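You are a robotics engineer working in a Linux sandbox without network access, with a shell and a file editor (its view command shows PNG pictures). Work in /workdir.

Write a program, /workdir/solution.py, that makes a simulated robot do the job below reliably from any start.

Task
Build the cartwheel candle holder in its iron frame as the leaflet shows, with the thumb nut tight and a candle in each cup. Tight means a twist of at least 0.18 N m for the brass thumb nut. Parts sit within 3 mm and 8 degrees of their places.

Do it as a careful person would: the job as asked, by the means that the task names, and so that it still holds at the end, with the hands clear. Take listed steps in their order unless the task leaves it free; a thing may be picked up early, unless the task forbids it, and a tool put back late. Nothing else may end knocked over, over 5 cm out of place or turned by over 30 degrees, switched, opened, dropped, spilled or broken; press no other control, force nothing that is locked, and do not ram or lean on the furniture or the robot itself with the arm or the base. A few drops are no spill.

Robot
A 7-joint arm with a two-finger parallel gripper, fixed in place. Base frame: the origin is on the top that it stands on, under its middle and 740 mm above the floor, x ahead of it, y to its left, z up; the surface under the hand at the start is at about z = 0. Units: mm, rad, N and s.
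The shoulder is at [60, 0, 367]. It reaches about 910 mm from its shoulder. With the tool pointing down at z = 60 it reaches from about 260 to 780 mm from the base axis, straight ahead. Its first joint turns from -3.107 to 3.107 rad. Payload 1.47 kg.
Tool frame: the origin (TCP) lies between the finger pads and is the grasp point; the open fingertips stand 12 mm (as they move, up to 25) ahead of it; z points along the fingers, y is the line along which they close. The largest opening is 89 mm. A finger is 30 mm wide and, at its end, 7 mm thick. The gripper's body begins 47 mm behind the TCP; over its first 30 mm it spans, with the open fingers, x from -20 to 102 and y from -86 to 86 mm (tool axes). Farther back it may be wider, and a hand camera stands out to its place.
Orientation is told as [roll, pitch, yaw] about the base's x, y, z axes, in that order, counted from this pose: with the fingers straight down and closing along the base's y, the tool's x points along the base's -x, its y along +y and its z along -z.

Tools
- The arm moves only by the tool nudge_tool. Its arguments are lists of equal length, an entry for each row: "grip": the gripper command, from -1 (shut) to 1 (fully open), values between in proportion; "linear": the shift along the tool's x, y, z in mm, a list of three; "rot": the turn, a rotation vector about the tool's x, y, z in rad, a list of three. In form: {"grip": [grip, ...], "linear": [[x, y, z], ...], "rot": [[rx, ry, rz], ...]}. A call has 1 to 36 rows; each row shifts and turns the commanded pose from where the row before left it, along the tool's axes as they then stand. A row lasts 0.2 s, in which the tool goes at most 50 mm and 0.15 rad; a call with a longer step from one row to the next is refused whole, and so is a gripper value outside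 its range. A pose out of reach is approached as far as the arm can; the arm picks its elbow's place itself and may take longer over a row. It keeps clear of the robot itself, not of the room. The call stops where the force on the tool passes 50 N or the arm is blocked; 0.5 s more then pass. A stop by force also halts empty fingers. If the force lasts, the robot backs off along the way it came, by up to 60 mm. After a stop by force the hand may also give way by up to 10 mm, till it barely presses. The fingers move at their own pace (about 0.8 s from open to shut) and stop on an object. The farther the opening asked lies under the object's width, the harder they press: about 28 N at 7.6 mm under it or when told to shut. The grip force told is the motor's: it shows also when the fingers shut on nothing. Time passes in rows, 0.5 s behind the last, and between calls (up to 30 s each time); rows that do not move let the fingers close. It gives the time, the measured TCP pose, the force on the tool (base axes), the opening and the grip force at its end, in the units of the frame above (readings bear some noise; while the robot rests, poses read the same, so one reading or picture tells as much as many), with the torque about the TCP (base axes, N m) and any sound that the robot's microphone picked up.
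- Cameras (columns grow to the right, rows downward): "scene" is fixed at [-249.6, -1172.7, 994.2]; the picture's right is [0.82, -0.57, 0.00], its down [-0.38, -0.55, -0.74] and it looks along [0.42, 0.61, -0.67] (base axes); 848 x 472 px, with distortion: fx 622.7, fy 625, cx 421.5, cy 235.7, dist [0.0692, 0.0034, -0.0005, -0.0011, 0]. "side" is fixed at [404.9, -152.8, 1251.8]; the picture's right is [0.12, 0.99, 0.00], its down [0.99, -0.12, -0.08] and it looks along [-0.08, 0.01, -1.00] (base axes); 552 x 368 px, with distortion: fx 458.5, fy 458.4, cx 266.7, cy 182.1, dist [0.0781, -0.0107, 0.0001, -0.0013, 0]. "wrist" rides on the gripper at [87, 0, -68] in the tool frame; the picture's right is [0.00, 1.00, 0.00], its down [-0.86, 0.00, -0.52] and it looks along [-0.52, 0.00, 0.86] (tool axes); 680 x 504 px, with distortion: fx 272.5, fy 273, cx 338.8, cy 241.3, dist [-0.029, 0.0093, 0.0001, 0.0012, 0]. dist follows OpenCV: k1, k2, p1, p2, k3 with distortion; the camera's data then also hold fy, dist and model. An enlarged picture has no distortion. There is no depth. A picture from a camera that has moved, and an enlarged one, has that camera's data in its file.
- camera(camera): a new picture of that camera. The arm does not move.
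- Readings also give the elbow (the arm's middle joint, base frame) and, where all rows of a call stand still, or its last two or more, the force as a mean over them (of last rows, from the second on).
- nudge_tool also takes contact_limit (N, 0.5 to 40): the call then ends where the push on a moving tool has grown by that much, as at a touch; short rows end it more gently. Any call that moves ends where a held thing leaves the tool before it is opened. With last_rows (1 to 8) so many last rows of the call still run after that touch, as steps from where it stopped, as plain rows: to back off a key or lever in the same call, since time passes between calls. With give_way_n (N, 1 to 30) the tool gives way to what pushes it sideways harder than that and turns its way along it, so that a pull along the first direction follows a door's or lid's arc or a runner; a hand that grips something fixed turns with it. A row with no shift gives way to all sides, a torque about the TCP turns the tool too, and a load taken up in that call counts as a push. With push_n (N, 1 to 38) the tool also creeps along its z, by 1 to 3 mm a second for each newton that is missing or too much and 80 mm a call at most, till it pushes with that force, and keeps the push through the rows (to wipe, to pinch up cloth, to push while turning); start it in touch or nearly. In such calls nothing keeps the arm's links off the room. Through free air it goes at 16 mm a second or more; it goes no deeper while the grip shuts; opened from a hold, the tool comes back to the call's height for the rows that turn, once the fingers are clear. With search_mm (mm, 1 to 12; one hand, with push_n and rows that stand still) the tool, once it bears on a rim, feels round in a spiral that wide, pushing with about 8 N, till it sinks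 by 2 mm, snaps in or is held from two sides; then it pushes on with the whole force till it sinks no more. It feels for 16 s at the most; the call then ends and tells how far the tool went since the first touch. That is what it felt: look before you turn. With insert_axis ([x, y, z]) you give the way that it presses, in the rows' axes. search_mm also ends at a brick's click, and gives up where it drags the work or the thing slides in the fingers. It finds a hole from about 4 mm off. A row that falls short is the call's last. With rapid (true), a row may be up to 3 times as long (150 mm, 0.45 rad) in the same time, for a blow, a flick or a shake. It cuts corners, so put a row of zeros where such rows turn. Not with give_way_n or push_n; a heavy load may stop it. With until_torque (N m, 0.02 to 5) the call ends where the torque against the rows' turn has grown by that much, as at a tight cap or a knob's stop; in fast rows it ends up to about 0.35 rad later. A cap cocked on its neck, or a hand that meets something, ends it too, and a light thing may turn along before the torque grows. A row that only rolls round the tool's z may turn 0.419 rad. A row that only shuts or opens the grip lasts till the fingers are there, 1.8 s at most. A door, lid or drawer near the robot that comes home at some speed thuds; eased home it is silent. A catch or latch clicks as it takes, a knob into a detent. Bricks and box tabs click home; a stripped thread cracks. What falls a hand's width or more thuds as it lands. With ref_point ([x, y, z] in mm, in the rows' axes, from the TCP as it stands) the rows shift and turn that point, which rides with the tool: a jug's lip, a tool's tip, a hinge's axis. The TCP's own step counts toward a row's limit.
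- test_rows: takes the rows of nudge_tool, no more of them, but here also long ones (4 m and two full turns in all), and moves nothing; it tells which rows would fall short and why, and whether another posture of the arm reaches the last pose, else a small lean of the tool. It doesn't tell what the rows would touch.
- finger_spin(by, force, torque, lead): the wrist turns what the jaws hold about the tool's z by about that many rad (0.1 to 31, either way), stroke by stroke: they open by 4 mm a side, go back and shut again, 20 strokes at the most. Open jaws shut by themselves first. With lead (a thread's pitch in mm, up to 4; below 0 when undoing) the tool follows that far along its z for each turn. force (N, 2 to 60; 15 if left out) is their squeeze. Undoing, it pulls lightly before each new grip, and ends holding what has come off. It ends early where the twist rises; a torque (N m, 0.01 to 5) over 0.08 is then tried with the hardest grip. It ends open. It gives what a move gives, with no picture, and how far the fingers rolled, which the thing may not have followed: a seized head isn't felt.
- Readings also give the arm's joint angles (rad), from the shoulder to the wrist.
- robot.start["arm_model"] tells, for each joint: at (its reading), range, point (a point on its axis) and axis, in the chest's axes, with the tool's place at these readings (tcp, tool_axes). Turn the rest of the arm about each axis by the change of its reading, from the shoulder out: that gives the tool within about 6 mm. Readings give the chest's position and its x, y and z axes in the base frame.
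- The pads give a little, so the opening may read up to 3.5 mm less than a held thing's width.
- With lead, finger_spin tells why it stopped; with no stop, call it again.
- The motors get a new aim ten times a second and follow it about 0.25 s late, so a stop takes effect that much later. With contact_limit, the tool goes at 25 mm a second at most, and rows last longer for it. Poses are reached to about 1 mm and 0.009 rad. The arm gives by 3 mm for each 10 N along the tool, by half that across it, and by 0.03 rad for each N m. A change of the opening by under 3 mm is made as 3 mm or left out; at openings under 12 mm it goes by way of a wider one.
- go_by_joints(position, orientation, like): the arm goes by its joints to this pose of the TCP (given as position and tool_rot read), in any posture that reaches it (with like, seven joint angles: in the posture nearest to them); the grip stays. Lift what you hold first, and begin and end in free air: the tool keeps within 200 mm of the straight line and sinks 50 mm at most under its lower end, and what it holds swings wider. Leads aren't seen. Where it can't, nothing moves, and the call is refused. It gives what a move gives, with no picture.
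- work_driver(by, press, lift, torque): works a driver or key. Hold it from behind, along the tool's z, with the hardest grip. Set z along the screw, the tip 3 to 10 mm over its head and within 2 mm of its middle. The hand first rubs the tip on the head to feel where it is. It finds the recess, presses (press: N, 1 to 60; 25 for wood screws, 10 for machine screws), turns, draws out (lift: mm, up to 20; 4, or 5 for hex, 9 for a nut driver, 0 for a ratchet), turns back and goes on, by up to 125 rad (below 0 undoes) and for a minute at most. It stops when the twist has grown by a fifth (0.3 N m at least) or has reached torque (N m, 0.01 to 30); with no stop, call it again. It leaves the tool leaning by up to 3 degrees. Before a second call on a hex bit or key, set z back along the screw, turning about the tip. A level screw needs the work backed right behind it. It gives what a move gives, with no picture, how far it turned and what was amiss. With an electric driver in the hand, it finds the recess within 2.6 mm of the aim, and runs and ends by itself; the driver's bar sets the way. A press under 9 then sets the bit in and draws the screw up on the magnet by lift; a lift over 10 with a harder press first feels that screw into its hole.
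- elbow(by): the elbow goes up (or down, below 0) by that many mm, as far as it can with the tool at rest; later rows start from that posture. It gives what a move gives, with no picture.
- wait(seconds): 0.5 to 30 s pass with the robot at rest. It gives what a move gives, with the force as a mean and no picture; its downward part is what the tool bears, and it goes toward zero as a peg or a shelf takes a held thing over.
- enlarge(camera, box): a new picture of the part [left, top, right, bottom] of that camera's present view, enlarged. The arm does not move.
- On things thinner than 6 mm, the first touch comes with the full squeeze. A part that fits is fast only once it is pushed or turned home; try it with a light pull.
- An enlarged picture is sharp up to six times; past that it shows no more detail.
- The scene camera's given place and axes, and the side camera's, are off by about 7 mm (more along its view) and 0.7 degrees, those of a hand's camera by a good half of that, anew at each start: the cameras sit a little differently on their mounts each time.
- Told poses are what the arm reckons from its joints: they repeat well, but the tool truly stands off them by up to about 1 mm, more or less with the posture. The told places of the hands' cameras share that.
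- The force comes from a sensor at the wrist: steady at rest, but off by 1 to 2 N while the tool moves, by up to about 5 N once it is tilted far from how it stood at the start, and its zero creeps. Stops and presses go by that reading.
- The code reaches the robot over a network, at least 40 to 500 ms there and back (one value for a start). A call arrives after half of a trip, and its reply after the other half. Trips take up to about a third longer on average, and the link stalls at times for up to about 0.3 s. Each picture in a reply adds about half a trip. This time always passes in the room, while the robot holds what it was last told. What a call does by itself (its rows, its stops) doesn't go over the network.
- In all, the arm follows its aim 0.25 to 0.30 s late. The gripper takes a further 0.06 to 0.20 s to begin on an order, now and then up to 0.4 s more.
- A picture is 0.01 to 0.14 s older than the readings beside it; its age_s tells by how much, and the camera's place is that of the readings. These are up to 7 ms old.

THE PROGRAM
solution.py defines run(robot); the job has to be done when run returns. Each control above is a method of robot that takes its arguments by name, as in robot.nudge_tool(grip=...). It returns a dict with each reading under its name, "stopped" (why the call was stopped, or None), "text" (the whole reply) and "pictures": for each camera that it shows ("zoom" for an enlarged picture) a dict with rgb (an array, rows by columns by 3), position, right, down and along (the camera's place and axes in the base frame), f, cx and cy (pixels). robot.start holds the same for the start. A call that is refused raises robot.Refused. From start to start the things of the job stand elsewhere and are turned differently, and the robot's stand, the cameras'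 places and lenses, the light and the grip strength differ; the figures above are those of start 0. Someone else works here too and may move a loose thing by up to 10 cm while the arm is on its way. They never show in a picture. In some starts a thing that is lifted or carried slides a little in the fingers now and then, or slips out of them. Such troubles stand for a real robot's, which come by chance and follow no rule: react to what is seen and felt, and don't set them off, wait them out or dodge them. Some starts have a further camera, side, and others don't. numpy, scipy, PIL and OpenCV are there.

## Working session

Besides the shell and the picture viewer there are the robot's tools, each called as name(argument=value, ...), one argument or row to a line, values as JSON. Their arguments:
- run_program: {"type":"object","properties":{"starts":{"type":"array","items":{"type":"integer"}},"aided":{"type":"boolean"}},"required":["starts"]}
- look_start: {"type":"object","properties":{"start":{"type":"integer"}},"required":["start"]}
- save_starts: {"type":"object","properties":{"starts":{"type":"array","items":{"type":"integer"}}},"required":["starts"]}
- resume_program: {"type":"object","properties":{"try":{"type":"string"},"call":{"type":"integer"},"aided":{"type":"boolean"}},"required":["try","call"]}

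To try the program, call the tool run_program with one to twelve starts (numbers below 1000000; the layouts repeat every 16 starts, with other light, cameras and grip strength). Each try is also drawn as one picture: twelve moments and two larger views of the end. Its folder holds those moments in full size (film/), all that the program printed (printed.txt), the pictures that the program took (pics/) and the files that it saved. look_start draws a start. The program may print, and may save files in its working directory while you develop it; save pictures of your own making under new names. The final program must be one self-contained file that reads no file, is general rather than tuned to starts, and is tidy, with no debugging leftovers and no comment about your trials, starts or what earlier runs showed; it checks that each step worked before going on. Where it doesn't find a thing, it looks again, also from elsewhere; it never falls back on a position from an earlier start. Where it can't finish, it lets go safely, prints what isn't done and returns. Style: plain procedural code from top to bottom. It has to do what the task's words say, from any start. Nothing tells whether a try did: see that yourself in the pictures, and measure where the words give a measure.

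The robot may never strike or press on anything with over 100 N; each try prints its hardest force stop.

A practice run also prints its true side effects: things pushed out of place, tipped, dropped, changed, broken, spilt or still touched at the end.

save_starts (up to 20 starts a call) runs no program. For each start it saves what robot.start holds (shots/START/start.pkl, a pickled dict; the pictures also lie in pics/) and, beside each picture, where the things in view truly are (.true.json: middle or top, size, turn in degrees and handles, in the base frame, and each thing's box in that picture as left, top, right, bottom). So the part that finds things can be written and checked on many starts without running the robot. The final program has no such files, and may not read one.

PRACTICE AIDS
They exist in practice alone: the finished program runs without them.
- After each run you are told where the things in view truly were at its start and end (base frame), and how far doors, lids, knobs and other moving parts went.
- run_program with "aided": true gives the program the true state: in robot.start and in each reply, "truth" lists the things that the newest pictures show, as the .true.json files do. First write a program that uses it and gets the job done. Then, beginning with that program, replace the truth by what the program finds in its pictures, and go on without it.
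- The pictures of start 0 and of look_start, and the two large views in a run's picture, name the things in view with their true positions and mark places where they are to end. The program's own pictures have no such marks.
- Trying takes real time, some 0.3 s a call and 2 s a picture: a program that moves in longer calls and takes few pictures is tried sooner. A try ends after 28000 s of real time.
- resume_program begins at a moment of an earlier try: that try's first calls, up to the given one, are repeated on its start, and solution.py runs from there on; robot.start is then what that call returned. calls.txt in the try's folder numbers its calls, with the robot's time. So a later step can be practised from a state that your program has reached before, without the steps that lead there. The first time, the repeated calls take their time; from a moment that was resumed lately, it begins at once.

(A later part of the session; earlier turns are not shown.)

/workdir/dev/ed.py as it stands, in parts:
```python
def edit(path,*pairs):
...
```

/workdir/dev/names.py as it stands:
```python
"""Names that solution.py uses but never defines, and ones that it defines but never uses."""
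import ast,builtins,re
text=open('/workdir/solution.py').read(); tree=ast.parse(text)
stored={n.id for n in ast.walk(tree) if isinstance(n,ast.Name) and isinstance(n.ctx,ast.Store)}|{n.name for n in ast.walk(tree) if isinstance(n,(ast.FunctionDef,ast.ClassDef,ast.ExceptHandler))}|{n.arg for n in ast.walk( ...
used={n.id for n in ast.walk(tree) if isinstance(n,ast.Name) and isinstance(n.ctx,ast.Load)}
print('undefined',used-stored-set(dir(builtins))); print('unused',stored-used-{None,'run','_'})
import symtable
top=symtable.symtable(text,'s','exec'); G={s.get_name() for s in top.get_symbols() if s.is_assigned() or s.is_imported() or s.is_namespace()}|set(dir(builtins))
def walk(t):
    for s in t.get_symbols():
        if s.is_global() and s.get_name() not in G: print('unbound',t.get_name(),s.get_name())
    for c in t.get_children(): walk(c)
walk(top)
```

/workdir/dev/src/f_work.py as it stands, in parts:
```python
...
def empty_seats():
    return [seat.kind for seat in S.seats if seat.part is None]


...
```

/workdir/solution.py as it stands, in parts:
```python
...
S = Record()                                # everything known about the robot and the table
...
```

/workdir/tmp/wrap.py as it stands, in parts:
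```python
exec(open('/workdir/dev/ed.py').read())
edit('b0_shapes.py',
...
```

```bash
cd /workdir && cat dev/src/f_work.py
```

```text
# ---------------------------------------------------------------- looking round

def look_from(tool, point, margin):
    """A picture of the point and what is around it from this tool pose, or None if the hand cannot get there."""
    if is_twisted():
        unwind()
    return photograph(point, margin) if gets_to(tool) else None


def look_from_above(point, reach, yaws, slant=0.0):
    """A list with a picture of the point from the first of these sides that the hand can get to."""
    for yaw in yaws:
        view = look_from(pose_to_see(point, reach, yaw, slant), point, 0.55 * reach)
        if view:
            return [view]
    return []


def look_from_two_sides(point):
    sides = azimuth_of(point) + np.array([[1.2, 2, 0.4], [-1.2, -2, -0.4]])
    return [view for yaws in sides for view in look_from_above(point, 480, yaws, 0.1)]


def look_around(point, radius):
    """Three close pictures of the point, from sides that lie well apart and from which little hides it."""
    marks = np.vstack([level(point[:2] + arc(min(radius, 30), n=8), z) for z in (12, 25, 45)])
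    options, views = [], []
    for slant, yaw in product((-0.35, 0.1, 0.45, 0.75), np.arange(0, 2 * PI, PI / 6)):
        T = pose_to_see(point, 240 + radius, yaw, slant)
        eye, cramped = (T @ S.mount)[:3, 3], ramp(radius_of(wrist_of(T)), 300, 180)
        hidden = np.any([behind(thing.shape, thing.pose, eye, marks) for thing in S.things], 0).mean()
        cost = 2 * hidden + cramped + 0.3 * abs(slant - 0.3)
        options.append(Record(tool=T, side=unit(eye - point), apart=0.7, cost=cost))
    while options and len(views) < 3:
        options.sort(key=lambda option: option.apart - option.cost - 0.08 * norm(rotvec(inverse(S.aim) @ option.tool)))
        best = options.pop()
        view = look_from(best.tool, point, radius + 50)
        if view:
            views.append(view)
            for option in options:
                option.apart = min(option.apart, norm(option.side - best.side))
    return views


def survey(offset=0.0):
    """Pictures of the whole table, taken from well above everything."""
    views = []
    for azimuth in np.radians(np.arange(-85, 126, 30)) + offset:
        point = apply(flat(*S.shoulder[:2], 0, azimuth), 490 * X)
        views += look_from_above(point, 590, [azimuth + PI / 2, azimuth + 1])
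    return views


def look_at_frame():
    middle = things_of("frame")[0].pose[:3, 3] + 20 * Z
    sides = azimuth_of(middle) + np.array([2.2, 0.8, -0.8, -2.2])
    return [view for yaw in sides for view in look_from_above(middle, 340, [yaw, yaw + 0.3, yaw - 0.3], 0.2)]


def calibrate(frame, views):
    """The frame, seen from all sides, tells how the camera sits on the hand. Returns the share of its edges seen."""
    close = look_at_frame()
    fit(frame, close, [6, 6, 0, 0, 0, 0.03], mount_spread=[4, 4, 6, 0.007, 0.007, 0.007])
    fit(frame, close, [2, 2, 0, 0, 0, 0.01], mount_spread=[2, 2, 4, 0.005, 0.005, 0.005])
    return fit(frame, close + views, [1, 1, 0, 0, 0, 0.005], mount_spread=[2, 2, 2, 0.005, 0.005, 0.005])


def map_table(views):
    """Notes where the table is, keeping well away from its edges."""
    map_obstacles()
    cells = grid(S.shoulder, 640, 10)
    table = plan_view(views, [likeness("table", view.tones).astype(np.float32) for view in views], cells, 0)
    table[S.tree.query(np.dstack([cells, 10 + 0 * table]))[0] < 25] = 1
    S.bare = cells[cv2.blur(table, (15, 15)) > 0.9]


def learn_table():
    """Finds everything on the table, if need be in further rounds of pictures from other places."""
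    move(shift(z=max(0, 450 - S.aim[2, 3])) @ S.aim)
    straighten(0)
    for offset in (0, 0.25, -0.2):
        views = survey(offset)
        if missing("frame"):
            read_white(views)
            find("frame", views, S.shoulder, 880)
            if missing("frame"):
                continue
            frame, leaflet = things_of("frame")[0], find_leaflet(views)
            S.things.append(leaflet)
            share = calibrate(frame, views)
            debug_say("calibrated", share)  #dbg
            if share < 0.35:
                forget(frame)
                forget(leaflet)
                continue
            fit(leaflet, views, [6, 6, 0, 0, 0, 0.02])
            S.frame_home = frame.pose[:2, 3]
        for name in S.kinds:
            find(name, views, S.shoulder, 880)
        if not any(missing(name) for name in S.kinds):
            break
    if missing("frame"):
        raise Trouble("the iron frame is not to be seen")
    map_table(views)
    debug_things(views)  #dbg


def lose(thing, place):
    forget(thing)
    S.last_seen[thing.kind] = place


def review(views):
    """Brings the loose things in these views up to date. What has left its place is looked for nearby."""
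    for name in list(S.kinds)[1:]:
        for thing in loose(name):
            steep = [view for view in views if steepness(thing, view) > 0.6]
            seen = any(visible_share(thing, view) > 0.8 for view in steep)
            if seen and refit(thing, steep, 2.5) < (0.3 if thing.tumbled else 0.9 * least_score(name)):
                debug_say("gone", thing.kind, centre_of(thing), thing.score)  #dbg
                lose(thing, centre_of(thing))
                if not thing.tumbled:
                    find(name, views, S.last_seen[name], 180)


def examine(name, spot):
    """Looks closely, from three sides, at what may be a thing of this kind. Adds it, however it lies, if it is one."""
    views = look_around(spot, S.kinds[name].shape.radius)
    if len(views) < 2:
        return
    thing = make_out(name, views, spot)
    debug_say("examined", name, centre_of(thing), "axis", thing.pose[:3, 2], thing.score, thing.share)  #dbg
    if thing.score > 0.4 and thing.share > 0.4:
        S.things.append(thing)
        debug_fit("examined", thing, views)  #dbg
        for seat in S.seats:
            if seat.kind == name != "nut" and seat.part is None and seat.support.part and sits_in(thing, seat):
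                take_seat(thing, seat)


def search(name):
    """Looks for missing things of a kind: round where one was seen last, then all over the table."""
    spot = S.last_seen.get(name, S.shoulder) * [1, 1, 0]
    for near in (True, False) if name in S.last_seen else (False,):
        views = look_from_two_sides(spot) if near else survey(S.dice.uniform(-0.25, 0.25))
        if not views:
            continue
        review(views)
        masks = [blind(view, make_thing(name, None)) for view in views]
        for pose in candidates(name, views, masks, *((spot, 330) if near else (S.shoulder, 880)))[:3]:
            if missing(name):
                examine(name, apply(pose, S.kinds[name].shape.middle))
        if not missing(name):
            return


# ---------------------------------------------------------------- picking up

def outline_of(thing):
    return apply(thing.pose, thing.shape.cloud[::20])


def hover_over(part, height, loyalty):
    """Brings the open hand over the part and returns the grip that it is set for."""
    grip = choose_grip(part, loyalty)
    if grip is None:
        raise Trouble(f"the hand cannot get at the {part.kind}")
    debug_say("grip", part.kind, centre_of(part), "cost", grip.cost, "play", grip.play, to_polar(grip.tool)[3:])  #dbg
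    S.opening = min(88.8, grip.width + grip.play)
    poses = [shift(*out * grip.way) @ grip.tool for out in np.linspace(height, 45, 4)]
    travel(next((T for T in poses if room(T, S.opening) > 0.5 and clear_posture(T) is not None), poses[-1]))
    return grip


def pick(part):
    """Looks at the part twice on the way down, grips it and lifts it clear. Returns False if the stud holds it back."""
    hover_over(part, 105, 0)
    views = [photograph(centre_of(part), 170)]
    debug_fit("far0", part, views)  #dbg
    review(views)
    if not any(part is thing for thing in S.things):
        raise Trouble(f"the {part.kind} is no longer where it was")
    debug_fit("far", part, views)  #dbg
    grip, planned = hover_over(part, 45, 1.0), part.pose
    views.append(photograph(outline_of(part), 12))
    refit(part, views[1:], 2)
    if part.seat is None and merit(part) < (0.12 if part.tumbled else 0.3):
        debug_say("near", part.score, part.share)  #dbg
        lose(part, centre_of(part))
        raise Trouble(f"the {part.kind} is no longer where it was")
    if part.kind == "cup" and not part.tumbled:
        forget(part)
        rival = settle("cup", part.pose, views)
        refit(part, views, 1)
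        debug_say("rival", rival.score, rival.share, rival.pose[:3, 2], "is", part.score, part.share, part.pose[:3, 2])  #dbg
        if rival.pose[:3, 2] @ part.pose[:3, 2] < 0.95 and merit(rival) > merit(part):
            S.things.append(rival)
            raise Trouble("the cup lies otherwise than it seemed")
        S.things.append(part)
        refit(part, views[1:], 1)
    debug_fit("near", part, views[1:])  #dbg
    tool = part.pose @ inverse(planned) @ grip.tool
    move(shift(*40 * grip.way) @ tool)
    if move(tool, 5, contact_limit=7) and S.tool[2, 3] > tool[2, 3] + 2:
        raise Trouble(f"the hand met something on its way down to the {part.kind}")
    confirm(tool, 9)
    if part.seat:
        part.seat.part, part.seat = None, None
    held = inverse(S.tool) @ tool @ grip.held
    held[1, 3] = grip.held[1, 3]
    set_opening(max(0, grip.width - 10))
    debug_say("gap", S.gap, "off", (S.tool - tool)[:3, 3], "share", part.share)  #dbg
    if not -4.5 < S.gap - grip.width < 3:
        lose(part, centre_of(part))
        raise Trouble(f"the fingers did not close well on the {part.kind}")
    S.load, S.held, S.width = part, held, grip.width
    lift = 30 if part.kind == "candle" else np.clip(part.pose[2, 3] + 15, 20, 55)
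    if not move(shift(*lift * grip.way) @ S.aim, 5, contact_limit=12):
        return True
    if part.kind == "nut" and holding() and norm((part.pose - things_of("frame")[0].pose)[:2, 3]) < 4:
        return False
    S.load = None
    lose(part, centre_of(part))
    raise Trouble(f"the {part.kind} did not come up with the hand")


def holding():
    return S.load is not None and S.gap > S.width - 6.5


def look_at_load(views):
    """Finds how the part sits between the fingers."""
    part, tries = S.load, []
    pinch = views[0].tool @ shift(z=fingertip(S.gap) - 10)
    spin = 0.04 if S.kinds[part.kind].period else 0.006
    for spread in ([2, 0.4, 2, 0.006, 0.05, 0.006], [3, 1, 3, 0.015, 0.05, spin], [5, 0.4, 5, 0.006, 0.13, 0.006]):
        part.pose = views[0].tool @ S.held
        fit(part, views, spread, about=pinch)
        share = fit(part, views, [0.6, 0.3, 0.6, 0.006, 0.015, 0.006], about=pinch)
        tries.append((share - 0.05 * bool(tries), part.pose))
        if share > 0.8:
            break
    share, part.pose = max(tries, key=lambda tried: tried[0])
    debug_held(views, pinch, share)  #dbg
    S.held = inverse(views[0].tool) @ part.pose
    return share


# ---------------------------------------------------------------- putting in

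def levelled(pose, z):
    return flat(*pose[:2, 3], z, heading(pose))


def place_frame(pose, before):
    """Sets the frame at this pose, and with it the parts that were seated in it at the pose before."""
    things_of("frame")[0].pose = pose
    for seat in S.seats:
        if seat.part:
            seat.part.pose = pose @ levelled(inverse(before) @ seat.part.pose, seat.height)


def locate_frame(views, doubt=1.5):
    """Finds the frame's exact place anew and returns the share of its edges that are seen."""
    frame = things_of("frame")[0]
    place_frame(levelled(frame.pose, 0), frame.pose)
    before, riders = frame.pose, [thing for thing in S.things if thing.seat and thing.kind in ("rim", "hub")]
    poses = [rider.pose for rider in riders]
    share = fit(frame, views, [doubt, doubt, 0.6, 0.002, 0.002, doubt / 250], riders=riders)
    for rider, pose in zip(riders, poses):
        rider.pose = pose
    place_frame(frame.pose, before)
    debug_say("frame", share, (frame.pose - before)[:3, 3], 1000 * rotvec(frame.pose @ inverse(before)))  #dbg
    return share


def find_frame_again():
    """Looks at the frame from above and tries all places round the one where it stood."""
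    frame, tries = things_of("frame")[0], []
    before = frame.pose
    views = look_from_two_sides(before[:3, 3])
    for cell in sorted(grid(before[:2, 3], 105, 35).reshape(-1, 2), key=lambda cell: norm(cell - before[:2, 3])):
        place_frame(flat(*cell, 0, heading(before)), frame.pose)
        tries.append(([locate_frame(views, doubt) for doubt in (15, 5, 1.5)][-1], frame.pose))
        if tries[-1][0] > 0.55:
            break
    share, pose = max(tries, key=lambda tried: tried[0])
    place_frame(pose if share > 0.4 else before, frame.pose)
    S.frame_astray = False


def make_room():
    """Where the robot's plate is in the way, takes the frame by its bare stud and slides it off a little."""
    frame = things_of("frame")[0]
    slide = choose_slide(frame)
    if slide is None:
        return
    map_obstacles(frame)
    options = [Record(cost=0, tool=flat(*frame.pose[:2, 3], 45 + fingertip(8), yaw) @ DOWN)
               for yaw in np.arange(0, 2 * PI, PI / 6)]
    grip = next(ranked(options, lambda option: effort(option.tool, 8, 22, 45 * Z)), None)
    debug_say("slide", slide[:2, 3], grip and grip.cost)  #dbg
    S.opening = 30
    if grip is None or not gets_to(shift(z=45) @ grip.tool):
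        return
    if not move(grip.tool, 5, contact_limit=7):
        set_opening(0)
        before = S.tool
        move(shift(z=5) @ S.aim, 2)         # takes most of its weight
        move(slide @ S.aim, 3, contact_limit=20)
        move(shift(z=-5) @ S.aim, 2)
        debug_say("slid", (S.tool - before)[:3, 3], S.gap, S.force)  #dbg
        place_frame(shift(*(S.tool - before)[:2, 3]) @ frame.pose, frame.pose)
    S.width = S.gap
    let_go(18, 65)
    find_frame_again()


def place_in(seat, pose):
    """The pose that a part has in this seat, turned as near to the given pose as the seat allows."""
    place, period = levelled(seat_pose(seat), seat.height), S.kinds[seat.kind].period
    angle = heading(inverse(place) @ pose)
    return place @ turn((angle - (wrap(angle, period) if period else 0)) * Z)


def aim_at(seat):
    """Looks at the held part and its seat, and returns the tool pose that has it seated."""
    part = S.load
    part.pose = S.tool @ S.held
    goal = Record(shape=part.shape, pose=seat_pose(seat))
    views = [photograph(centre_of(part), 400)]
    if part.kind != "rim":
        views.append(photograph(np.vstack([outline_of(part), outline_of(goal)]), 10))
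    if look_at_load(views[::-1]) < 0.3:
        raise Trouble(f"the {part.kind} is not between the fingers as it was")
    S.frame_astray = locate_frame(views) < 0.35
    if S.frame_astray:
        raise Trouble("the frame is no longer where it was")
    support = seat.support.part
    if support.seat:
        before = support.pose  #dbg
        fit(support, views, [0.5, 0.5, 0.3, 0.003, 0.003, 0.004 * bool(S.kinds[support.kind].period)])
        debug_say("support", (support.pose - before)[:3, 3], 1000 * rotvec(support.pose @ inverse(before)))  #dbg
    debug_fit("hover", part, views)  #dbg
    return place_in(seat, part.pose) @ inverse(S.held)


def push_home(goal):
    """Lowers the held part into its seat. Where it catches, it is tried a little aside and at last felt in."""
    for aside in [(0, 0), *arc(1.0, n=4)]:
        aim = goal @ S.held @ shift(*aside) @ inverse(S.held)
        if any(aside):
            move(shift(z=S.tool[2, 3] + 4 - aim[2, 3]) @ aim)
        if not move(shift(z=-2) @ aim, 2, contact_limit=4):
            confirm(aim, 9)
        debug_say("down", aside, (S.tool - goal)[:3, 3], S.force)  #dbg
        if S.tool[2, 3] < goal[2, 3] + 3 or not holding():
            break
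    else:
        move(shift(z=S.tool[2, 3] + 1 - goal[2, 3]) @ goal)
        follow([S.aim] * 3, push_n=8, search_mm=3, insert_axis=(-S.tool[2, :3]).tolist())
        S.aim = S.tool
        debug_say("felt", (S.tool - goal)[:3, 3], S.force)  #dbg
    if S.tool[2, 3] > goal[2, 3] + 5 or not holding():
        return False
    move(shift(z=-5) @ S.aim, 1.5, contact_limit=8)
    debug_offset(goal)  #dbg
    seated = goal @ S.held
    S.load.pose = S.tool @ S.held
    look_at_load([photograph(outline_of(S.load), 10)])
    debug_say("rest", (S.load.pose - seated)[:3, 3], 1000 * rotvec(S.load.pose @ inverse(seated)))  #dbg
    return (centre_of(S.load) - apply(seated, S.load.shape.middle))[2] < 3.5


def start_nut(goal):
    """Sets the nut on the stud and turns it till a light pull shows that the thread has caught."""
    debug_state("screw")  #dbg
    for aside in [(0, 0), *arc(1.2, n=4)]:
        move(shift(*aside, 16) @ goal)
        move(shift(*aside, 6) @ goal, 1.5, contact_limit=3)
        debug_say("down", aside, (S.tool - goal)[:3, 3], S.force)  #dbg
        if not holding():
            return False
        roll(1.2)
        if move(shift(z=5) @ S.aim, 1, contact_limit=4):
            return True
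    return False


def grip_for_strokes():
    """The tool pose on the held nut from which the wrist has room for a stroke."""
    x, y, _ = (S.tool @ S.held)[:3, 3]
    return flat(x, y, 57 + fingertip(S.gap), heading(S.tool @ DOWN) + S.joints[6] + 1.7) @ DOWN


def grip_anew(start, about):
    """Lets go of the nut, rolls by about this angle to the start of a stroke and grips. Returns the idle twist."""
    set_opening(38)
    roll(about - wrap(heading(inverse(start) @ S.aim) + about))
    move(start)
    idle = S.twist
    set_opening(0)
    return idle


def tighten_nut():
    """Turns the nut down in strokes and returns the twist that it took at the end, with the hand at rest."""
    start, twist = grip_for_strokes(), 0
    for _ in range(24):
        idle = grip_anew(start, -2)
        if not holding():
            break
        if roll(3.4, until_torque=0.17):
            for _ in range(14):
                roll(0.06)
                twist = max(twist, S.twist - idle)
                debug_say("twist", S.twist - idle, (S.tool - start)[:3, 3], S.force)  #dbg
                if twist > TIGHT + 0.05:
                    break
        if twist > TIGHT + 0.015:
            break
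    return twist


def let_go(play, height):
    """Opens the fingers and draws the hand up."""
    S.load = None
    set_opening(min(88.8, S.width + play))
    move(shift(z=15) @ S.aim, 8)
    move(shift(z=height - 15) @ S.aim, 25)


def sits_in(part, seat):
    """A seated part has next to no play sideways, so its height and tilt tell most. A candle's foot is hidden."""
    goal = place_in(seat, part.pose)
    off, tilt = centre_of(part) - apply(goal, part.shape.middle), norm(rotvec(inverse(goal) @ part.pose))
    return norm(off[:2]) < 4.5 and abs(off[2]) < (5 if part.kind == "candle" else 3.5) and tilt < 0.1


def is_seated(part, seat, views):
    """Fits the part to the views and tells whether it is in the seat."""
    share = fit(part, views, [1.5, 1.5, 1.2, 0.03, 0.03, 0.02 * bool(S.kinds[part.kind].period)])
    goal = place_in(seat, part.pose)  #dbg
    debug_say("seated?", share, presence(part, views), centre_of(part) - apply(goal, part.shape.middle), norm(rotvec(inverse(goal) @ part.pose)))  #dbg
    debug_fit("seated", part, views)  #dbg
    return share > 0.4 and sits_in(part, seat)


def take_seat(part, seat):
    part.seat, seat.part = seat, part
    part.pose = halfway(place_in(seat, part.pose), part.pose)


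def put_in(choice):
    """Carries the held part to the chosen seat and puts it in."""
    part, seat = S.load, choice.seat
    lift = shift(z=PARTS[part.kind].depth + HOVER)
    travel(lift @ seat_pose(seat) @ choice.spin @ inverse(S.held))
    for _ in range(4):
        if not holding():
            raise Trouble(f"the {part.kind} slipped out of the fingers")
        goal = aim_at(seat)
        astray = norm((lift @ goal - S.aim)[:3, 3]) + 100 * norm(rotvec(inverse(goal) @ S.aim))
        move(lift @ goal)
        debug_say("astray", astray, "left", (S.tool - lift @ goal)[:3, 3], 1000 * rotvec(S.tool @ inverse(goal)))  #dbg
        if astray > 8:
            continue
        if start_nut(goal) if part.kind == "nut" else push_home(goal):
            break
        move(lift @ goal, 8)
    else:
        raise Trouble(f"the {part.kind} does not go into its seat")


def leave_in(seat):
    """Tightens the held part if it is the nut, lets go of it and checks that it sits in the seat."""
    part = S.load
    part.pose = place_in(seat, S.tool @ S.held)
    twist = tighten_nut() if part.kind == "nut" else 0
    let_go(9, 65)
    views = [photograph(outline_of(part), 40)]
    locate_frame(views)
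    seated = is_seated(part, seat, views)
    if part.kind == "nut":
        print(f"The nut took a twist of {twist:.2f} N m.")
        seated = twist > TIGHT and (seated or part.pose[2, 3] < seat.height + 4)
    if not seated:
        lose(part, centre_of(part))
        raise Trouble(f"the {part.kind} does not sit right")
    take_seat(part, seat)


def put_aside():
    """Puts the held part down on the table, where it can be gripped better. If it may tip, it is looked for anew."""
    part = S.load
    map_obstacles(part)
    spot = choose_spot(part, S.held, S.width)
    if spot is None:
        raise Trouble(f"there is no room to put the {part.kind} down")
    debug_say("aside", part.kind, spot.pose[:3, 3], "axis", spot.pose[:3, 2], "slant", np.arccos(-(spot.pose @ inverse(S.held))[2, 2].clip(-1, 1)))  #dbg
    travel(shift(z=25) @ spot.pose @ inverse(S.held))
    move(shift(z=-30) @ S.aim, 2, contact_limit=3)
    part.pose = spot.pose
    let_go(18, 65)
    if part.tumbled:
        lose(part, centre_of(part))


def undo_nut():
    """Turns the nut up in strokes till a light pull takes it off the stud."""
    start = grip_for_strokes() @ turn(3.4 * Z)
    for _ in range(24):
        grip_anew(start, 2)
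        roll(-3.4)
        if holding() and not move(shift(z=25) @ S.aim, 1.5, contact_limit=5):
            return
    let_go(9, 65)
    raise Trouble("the nut does not come off")


def dig_out(part):
    """Takes the wheel apart again, as far as need be, to get at a part that has fallen between its spokes."""
    spokes = sorted(things_of("spoke"), key=lambda spoke: norm(centre_of(spoke) - centre_of(part)))
    if norm((centre_of(part) - things_of("frame")[0].pose[:3, 3])[:2]) > 140:
        raise Trouble(f"the hand cannot get at the {part.kind}")
    for other in things_of("nut") + things_of("washer") + spokes[:3]:
        if other.seat and not choose_grip(part):
            other.tumbled = False
            if not pick(other):
                undo_nut()
            put_aside()
    pick(part)
    put_aside()


# ---------------------------------------------------------------- the job

def is_locked(seat):
    """Whether a later part lies on the one in this seat."""
    above = dict(rim="spoke", hub="spoke", spoke="washer", washer="nut").get(seat.kind)
    return any(other.part and (other.kind == above or other.support is seat) for other in S.seats)


def inspect():
    """Looks the wheel over. A seat whose part has left it counts as empty again."""
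    views = look_around(things_of("frame")[0].pose[:3, 3] + 40 * Z, 160)
    if len(views) < 2 or locate_frame(views) < 0.35:
        S.frame_astray = len(views) > 1
        return
    for seat in S.seats[::-1]:
        part = seat.part
        if part is None or part.kind == "nut" or is_locked(seat):
            continue
        if max(visible_share(part, view) for view in views) < 0.35:
            continue
        pose, there = part.pose, presence(part, views) > 0.45
        if is_seated(part, seat, views):
            take_seat(part, seat)
            continue
        part.pose, seat.part = pose, None
        lose(part, centre_of(part))
        if there:
            examine(part.kind, centre_of(part))
        if there and missing(part.kind):
            S.things.append(part)
            seat.part = part
    S.troubled = False


def next_step(name):
    """Brings one part of this kind a step nearer to its seat."""
    fresh = S.load is None
    if S.failures % 4 == 3 or fresh and (S.failures > 1 or is_twisted()):
        unwind()
    if S.frame_astray:
        find_frame_again()
    if fresh and name in ("rim", "washer"):
        make_room()
    if fresh and missing(name):
        search(name)
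        if missing(name) and not loose(name):
            S.failures += 3
            raise Trouble(f"a {name} is not to be seen")
    if fresh and loose(name):
        part = choose_part(name)
        if part is None:
            dig_out(loose(name)[0])
        elif not pick(part):
            leave_in(next(seat for seat in S.seats if seat.kind == "nut"))
    if S.load is None:
        return
    map_obstacles(S.load)
    choice = S.load.kind == name and (fresh or S.failures % 2 == 0) and choose_seat(S.load, S.held, S.width)
    if choice:
        put_in(choice)
        leave_in(choice.seat)
    else:
        put_aside()


def recover():
    """Gets the hand clear after a step that did not work."""
    S.troubled = True
    if holding():
        S.load.tumbled = True
    elif S.load is not None:
        lose(S.load, S.tool[:3, 3])
        S.load = None
    if S.load is None and S.gap > S.opening + 2:
        set_opening(min(88.8, S.gap + 10))
    rise(min(50, 110 - S.aim[2, 3]))


def empty_seats():
    return [seat.kind for seat in S.seats if seat.part is None]


def build():
    """Fills the seats in the leaflet's order. The more often a step fails, the more freely it chooses its ways.

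    The wheel is looked over at the end and, if there was trouble, before the washer locks the spokes in."""
    for _ in range(100):
        empty = empty_seats()
        if not empty or S.failures > 14:
            return
        debug_state(empty[0])  #dbg
        S.whim = 0.4 * max(0, S.failures - 1)
        try:
            next_step(empty[0])
        except (Trouble, S.robot.Refused) as trouble:
            print(f"Trying again, because {trouble}.")
            recover()
        left = empty_seats()
        S.failures = 0 if len(left) < len(empty) else S.failures + 1
        doubtful = S.troubled and (S.failures % 5 == 4 or not S.failures and left[:1] == ["washer"])
        if S.load is None and (doubtful or not left):
            inspect()


def stop_safely():
    """Puts down whatever the hand still holds and takes the hand up."""
    try:
        if holding():
            put_aside()
    except (Trouble, S.robot.Refused):
        move(shift(z=-S.aim[2, 3]) @ S.aim, 5, contact_limit=3)
        let_go(18, 65)
    S.load = None
    if S.aim[2, 3] < 250:
        unwind()


def run(robot):
    S.robot, S.dice, S.load, S.last_seen, S.refused = robot, np.random.default_rng(0), None, {}, []
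    S.whim, S.failures, S.troubled, S.frame_astray = 0, 0, False, False
    note(robot.start)
    S.aim, S.opening = S.tool, 88.8
    read_arm_model()
    read_camera_model()
    read_kit()
    try:
        learn_table()
    except (Trouble, robot.Refused) as trouble:
        print(f"Nothing is built, because {trouble}.")
        return
    make_seats()
    build()
    stop_safely()
    left = empty_seats()
    if left:
        counts = ", ".join(f"{left.count(name)} x {name}" for name in PARTS if name in left)
        print(f"Not done: {counts} still to be fitted.")
    else:
        print("The candle holder is built, with the nut tight and a candle in each cup.")
```

```bash
cd /workdir && grep -n "whim" dev/src/*.py && sed -n 250,391p dev/src/e_plan.py
```

```text
dev/src/e_plan.py:222:    queue = sorted((option.cost + S.whim * S.dice.random(), n, False) for n, option in enumerate(options))
dev/src/f_work.py:627:        S.whim = 0.4 * max(0, S.failures - 1)
dev/src/f_work.py:655:    S.whim, S.failures, S.troubled, S.frame_astray = 0, 0, False, False
    cramped = 2 * ramp(room(shift(*4 * unit(way)) @ T, width + play), 5, 0)
    return elbow + shoulder + wrist + cramped + 6 * refusals(T, way)


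def holds(part):
    """The poses on the part, each with its cost and width, at which the fingers may pinch it."""
    sizes, found = PARTS[part.kind], []
    toppled = part.tumbled and part.pose[2, 2] < 0.95
    if toppled and part.kind == "nut":
        found += [(8, shift(z=11) @ turn(side * X), 22) for side in (-PI / 2, PI / 2)]
    else:
        for lean in np.arange(-sizes.lean, sizes.lean + 0.01, 0.1):
            height = sizes.low + 10 * np.cos(lean) + 15.5 * abs(np.sin(lean))
            found.append((2 * abs(lean), shift(z=height) @ turn(lean * Y), sizes.width))
    for rank, (height, width) in enumerate(sizes.belts if toppled else []):
        found += [(1 + 2 * rank + 2 * abs(lean), shift(z=height) @ turn(lean * Y), width)
                  for lean in np.linspace(-3, 3, 31)]
    return found


def grips(part):
    """The ways to grip the part: the tool's pose and way out, the width, the fingers' play and how it is then held.

    A far spoke may be taken askew: the fingers turn it as they close.
    A lean that takes the camera low spoils its view."""
    options = []
    turns = [(abs(x) / 2, turn(a * Z) @ shift(x), 0)
             for a in np.linspace(0, PI, 3 if part.kind == "hub" else 12, endpoint=False) for x in (0, -8, 8)]
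    places = dict(rim=[(3 * abs(a), turn(a * Z) @ flat(125.5, 0, 0, PI / 2), 0) for a in RIM_HOLDS],
                  spoke=[(abs(x) / 25 + 5 * abs(skew), shift(x), skew)
                         for x in (0, -14, 14, -26, 26, -40, 40) for skew in (0, -0.4, 0.4, -0.8, 0.8)])
    for (cost, place, skew), flip, (extra, hold, width) in product(places.get(part.kind, turns), (0, PI), holds(part)):
        gripped = part.pose @ place @ turn(skew * Z) @ inverse(place)
        T = gripped @ place @ turn(flip * Z) @ hold @ DOWN @ shift(z=10 - fingertip(width))
        up, slant = max(0, 1.5 - lowest(T, width)), np.arccos(np.clip(-T[2, 2], -1, 1))
        if slant < (1.1 if part.tumbled else 0.9) and up < 12 and up * np.cos(slant) < 7.5:
            T, awkward = shift(z=up) @ T, cost + extra + 2 * slant + 8 * abs(T[2, 1]) + 4 * max(0, -T[2, 0])
            ways = [(0, Z), (2, -T[:3, 2])] if slant > 0.25 else [(0, Z)]
            options += [Record(cost=awkward + tight + oblique, tool=T, way=way, width=width, play=play + 45 * abs(skew),
                               held=inverse(T) @ gripped)
                        for tight, play in ((0, 18), (1, 9)) for oblique, way in ways]
    return options


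def choose_seat(part, held, width):
    """The best free seat for the part, held like this, with the turn that it is given there; None if none will do."""
    sizes, period = PARTS[part.kind], S.kinds[part.kind].period or PI / 12
    if width != sizes.width or held[2, 2] > -0.6 or part.kind == "nut" and (held[2, 2] > -0.99 or abs(held[0, 3]) > 4):
        return None
    options = [Record(cost=radius_of(seat_pose(seat)[:, 3]) / 1000, seat=seat, spin=turn(angle * Z))
               for seat in S.seats if seat.kind == part.kind and seat.part is None and seat.support.part
               for angle in np.arange(0, 2 * PI - 0.01, period)]

    def price(option):
        return effort(seat_pose(option.seat) @ option.spin @ inverse(held), width, 8, (sizes.depth + HOVER) * Z)
    return next(ranked(options, price), None)


def on_table(part, pose, held, width):
    """The part in this attitude over the origin, as low as it and the hand can go, and how far it would then fall."""
    pose = shift(*-apply(pose, part.shape.middle)[:2], -apply(pose, part.shape.cloud)[:, 2].min()) @ pose
    drop = max(0, *[1.5 - lowest(pose @ inverse(held), width + play) for play in (0, 18)])
    return shift(z=drop) @ pose, drop


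def choose_rest(part, held, width):
    """The most upright pose in which the part, held like this, can be let go on the table, and its cost; or None."""
    along = inverse(held)[:3, 2]
    for rank, tilt in enumerate(PARTS[part.kind].tilts):
        pose, drop = on_table(part, turn(tilt * Y) @ turn(-np.arctan2(along[1], along[0]) * Z), held, width)
        if drop < 8 and abs((pose @ inverse(held))[2, 1]) < 0.4:
            return Record(cost=7 + 3 * rank + drop / 4, pose=pose)
    return None


def choose_spot(part, held, width):
    """A pose on the bare table, within easy reach, in which the held part can be put down; None if there is none."""
    rest, spots = choose_rest(part, held, width), S.bare[S.tree.query(level(S.bare, 10))[0] > 65]
    pose = rest.pose if rest else on_table(part, DOWN @ held, held, width)[0]
    costs = np.abs(radius_of(spots) - 450) / 50 + norm(spots - S.tool[:2, 3]) / 200
    options = [Record(cost=costs[n], pose=flat(*spots[n], 0, yaw) @ pose)
               for n in np.argsort(costs)[:400:8] for yaw in np.arange(0, 2 * PI, PI / 6)]

    def price(option):
        clearance = S.tree.query(apply(option.pose, part.shape.cloud[::20]))[0].min()
        placing = effort(option.pose @ inverse(held), width, 18, 45 * Z) if clearance > 25 else None
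        return placing and placing + 3 * ramp(clearance, 70, 25)
    best = islice(ranked(options, price), 0, 60, 5)
    return next((option for option in best if way_to(shift(z=25) @ option.pose @ inverse(held))), None)


def choose_grip(part, loyalty=0.0):
    """The best grip, if possible one that serves to seat the part. Loyalty favours the turn that the hand has now."""
    map_obstacles(part)
    options, sequels = grips(part), {}
    for option in options:
        option.cost += loyalty * norm(rotvec(inverse(S.aim) @ option.tool))

    def price(option):
        picking = effort(option.tool, option.width, option.play, 45 * option.way)
        if picking is None:
            return None
        telling = inverse(option.held)[slice(0, 3) if S.kinds[part.kind].period else 2]
        key = (telling.round(1) + 0.0).tobytes(), option.width
        if key not in sequels:
            sequels[key] = choose_seat(part, option.held, option.width) or choose_rest(part, option.held, option.width)
        return sequels[key] and picking + sequels[key].cost
    return next(ranked(options, price), None)


def choose_slide(frame):
    """A short slide of the frame that gets the cups' seats away from the robot's plate; None if none is needed."""
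    others = [thing for thing in S.things if thing is not frame and thing.seat is None]
    points = np.vstack([apply(thing.pose, thing.shape.cloud) for thing in others])
    neighbours, middle = points[points[:, 2] < 65, :2], frame.pose[:2, 3]

    def gain(step):
        if step.any() and (norm(middle + step - S.frame_home) > 32 or norm(neighbours - middle - step).min() < 152):
            return -np.inf
        seats = apply(shift(*step) @ frame.pose, level(arc(126, n=3), 85))
        return min(48, distance.cdist(seats, things_of("stand")[0].shape.cloud).min()) - 0.1 * norm(step)
    best = max((step for length in (10, 15, 20, 25, 30) for step in arc(length, n=24)), key=gain)
    return shift(*best) if gain(best) > gain(0 * best) + 8 else None


def choose_part(name):
    """A loose part of this kind that the hand can get at, or else another that is in the way of one; or None."""
    parts = sorted(loose(name), key=lambda part: (not part.tumbled, -radius_of(centre_of(part))))
    first = S.failures // 3 % len(parts)
    for part in parts[first:] + parts[:first]:
        if choose_grip(part):
            return part
    for part, other in product(parts, [other for kind in PARTS for other in loose(kind)]):
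        if 0 < norm(centre_of(other) - centre_of(part)) < 200:
            forget(other)
            helps = choose_grip(part)
            S.things.append(other)
            if helps and choose_grip(other):
                return other
    return None
```

```bash
cd /workdir && export OMP_NUM_THREADS=1 OPENBLAS_NUM_THREADS=1 && cp -r dev/src dev/src_058 && python3 - <<'E'
exec(open('/workdir/dev/ed.py').read())
edit('f_work.py', "for _ in range(100):\n        empty = empty_seats()\n        if not empty or S.failures > 14:", "for _ in range(120):\n        empty = empty_seats()\n        if not empty or S.failures > 22:",
 "S.whim = 0.4 * max(0, S.failures - 1)", "S.whim = 0.4 * np.clip(S.failures - 1, 0, 12)")
E
python3 dev/build.py && python3 dev/names.py; wc -l solution.py; awk 'length>120' solution.py | wc -l; grep -n -i "debug\|dbg\|open(\|truth\|pickle\|import " solution.py; cp solution.py dev/final_b.py; md5sum solution.py
```

```text
1931 lines
undefined set()
unused set()
1931 solution.py
0
1:import heapq
2:from functools import lru_cache
3:from itertools import islice, product
4:from types import SimpleNamespace as Record
6:import cv2
7:import numpy as np
8:from scipy.spatial import cKDTree, distance
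9:from scipy.spatial.transform import Rotation
5f5c57a99a78b23c5f6b6e53b74f18dc  solution.py
```

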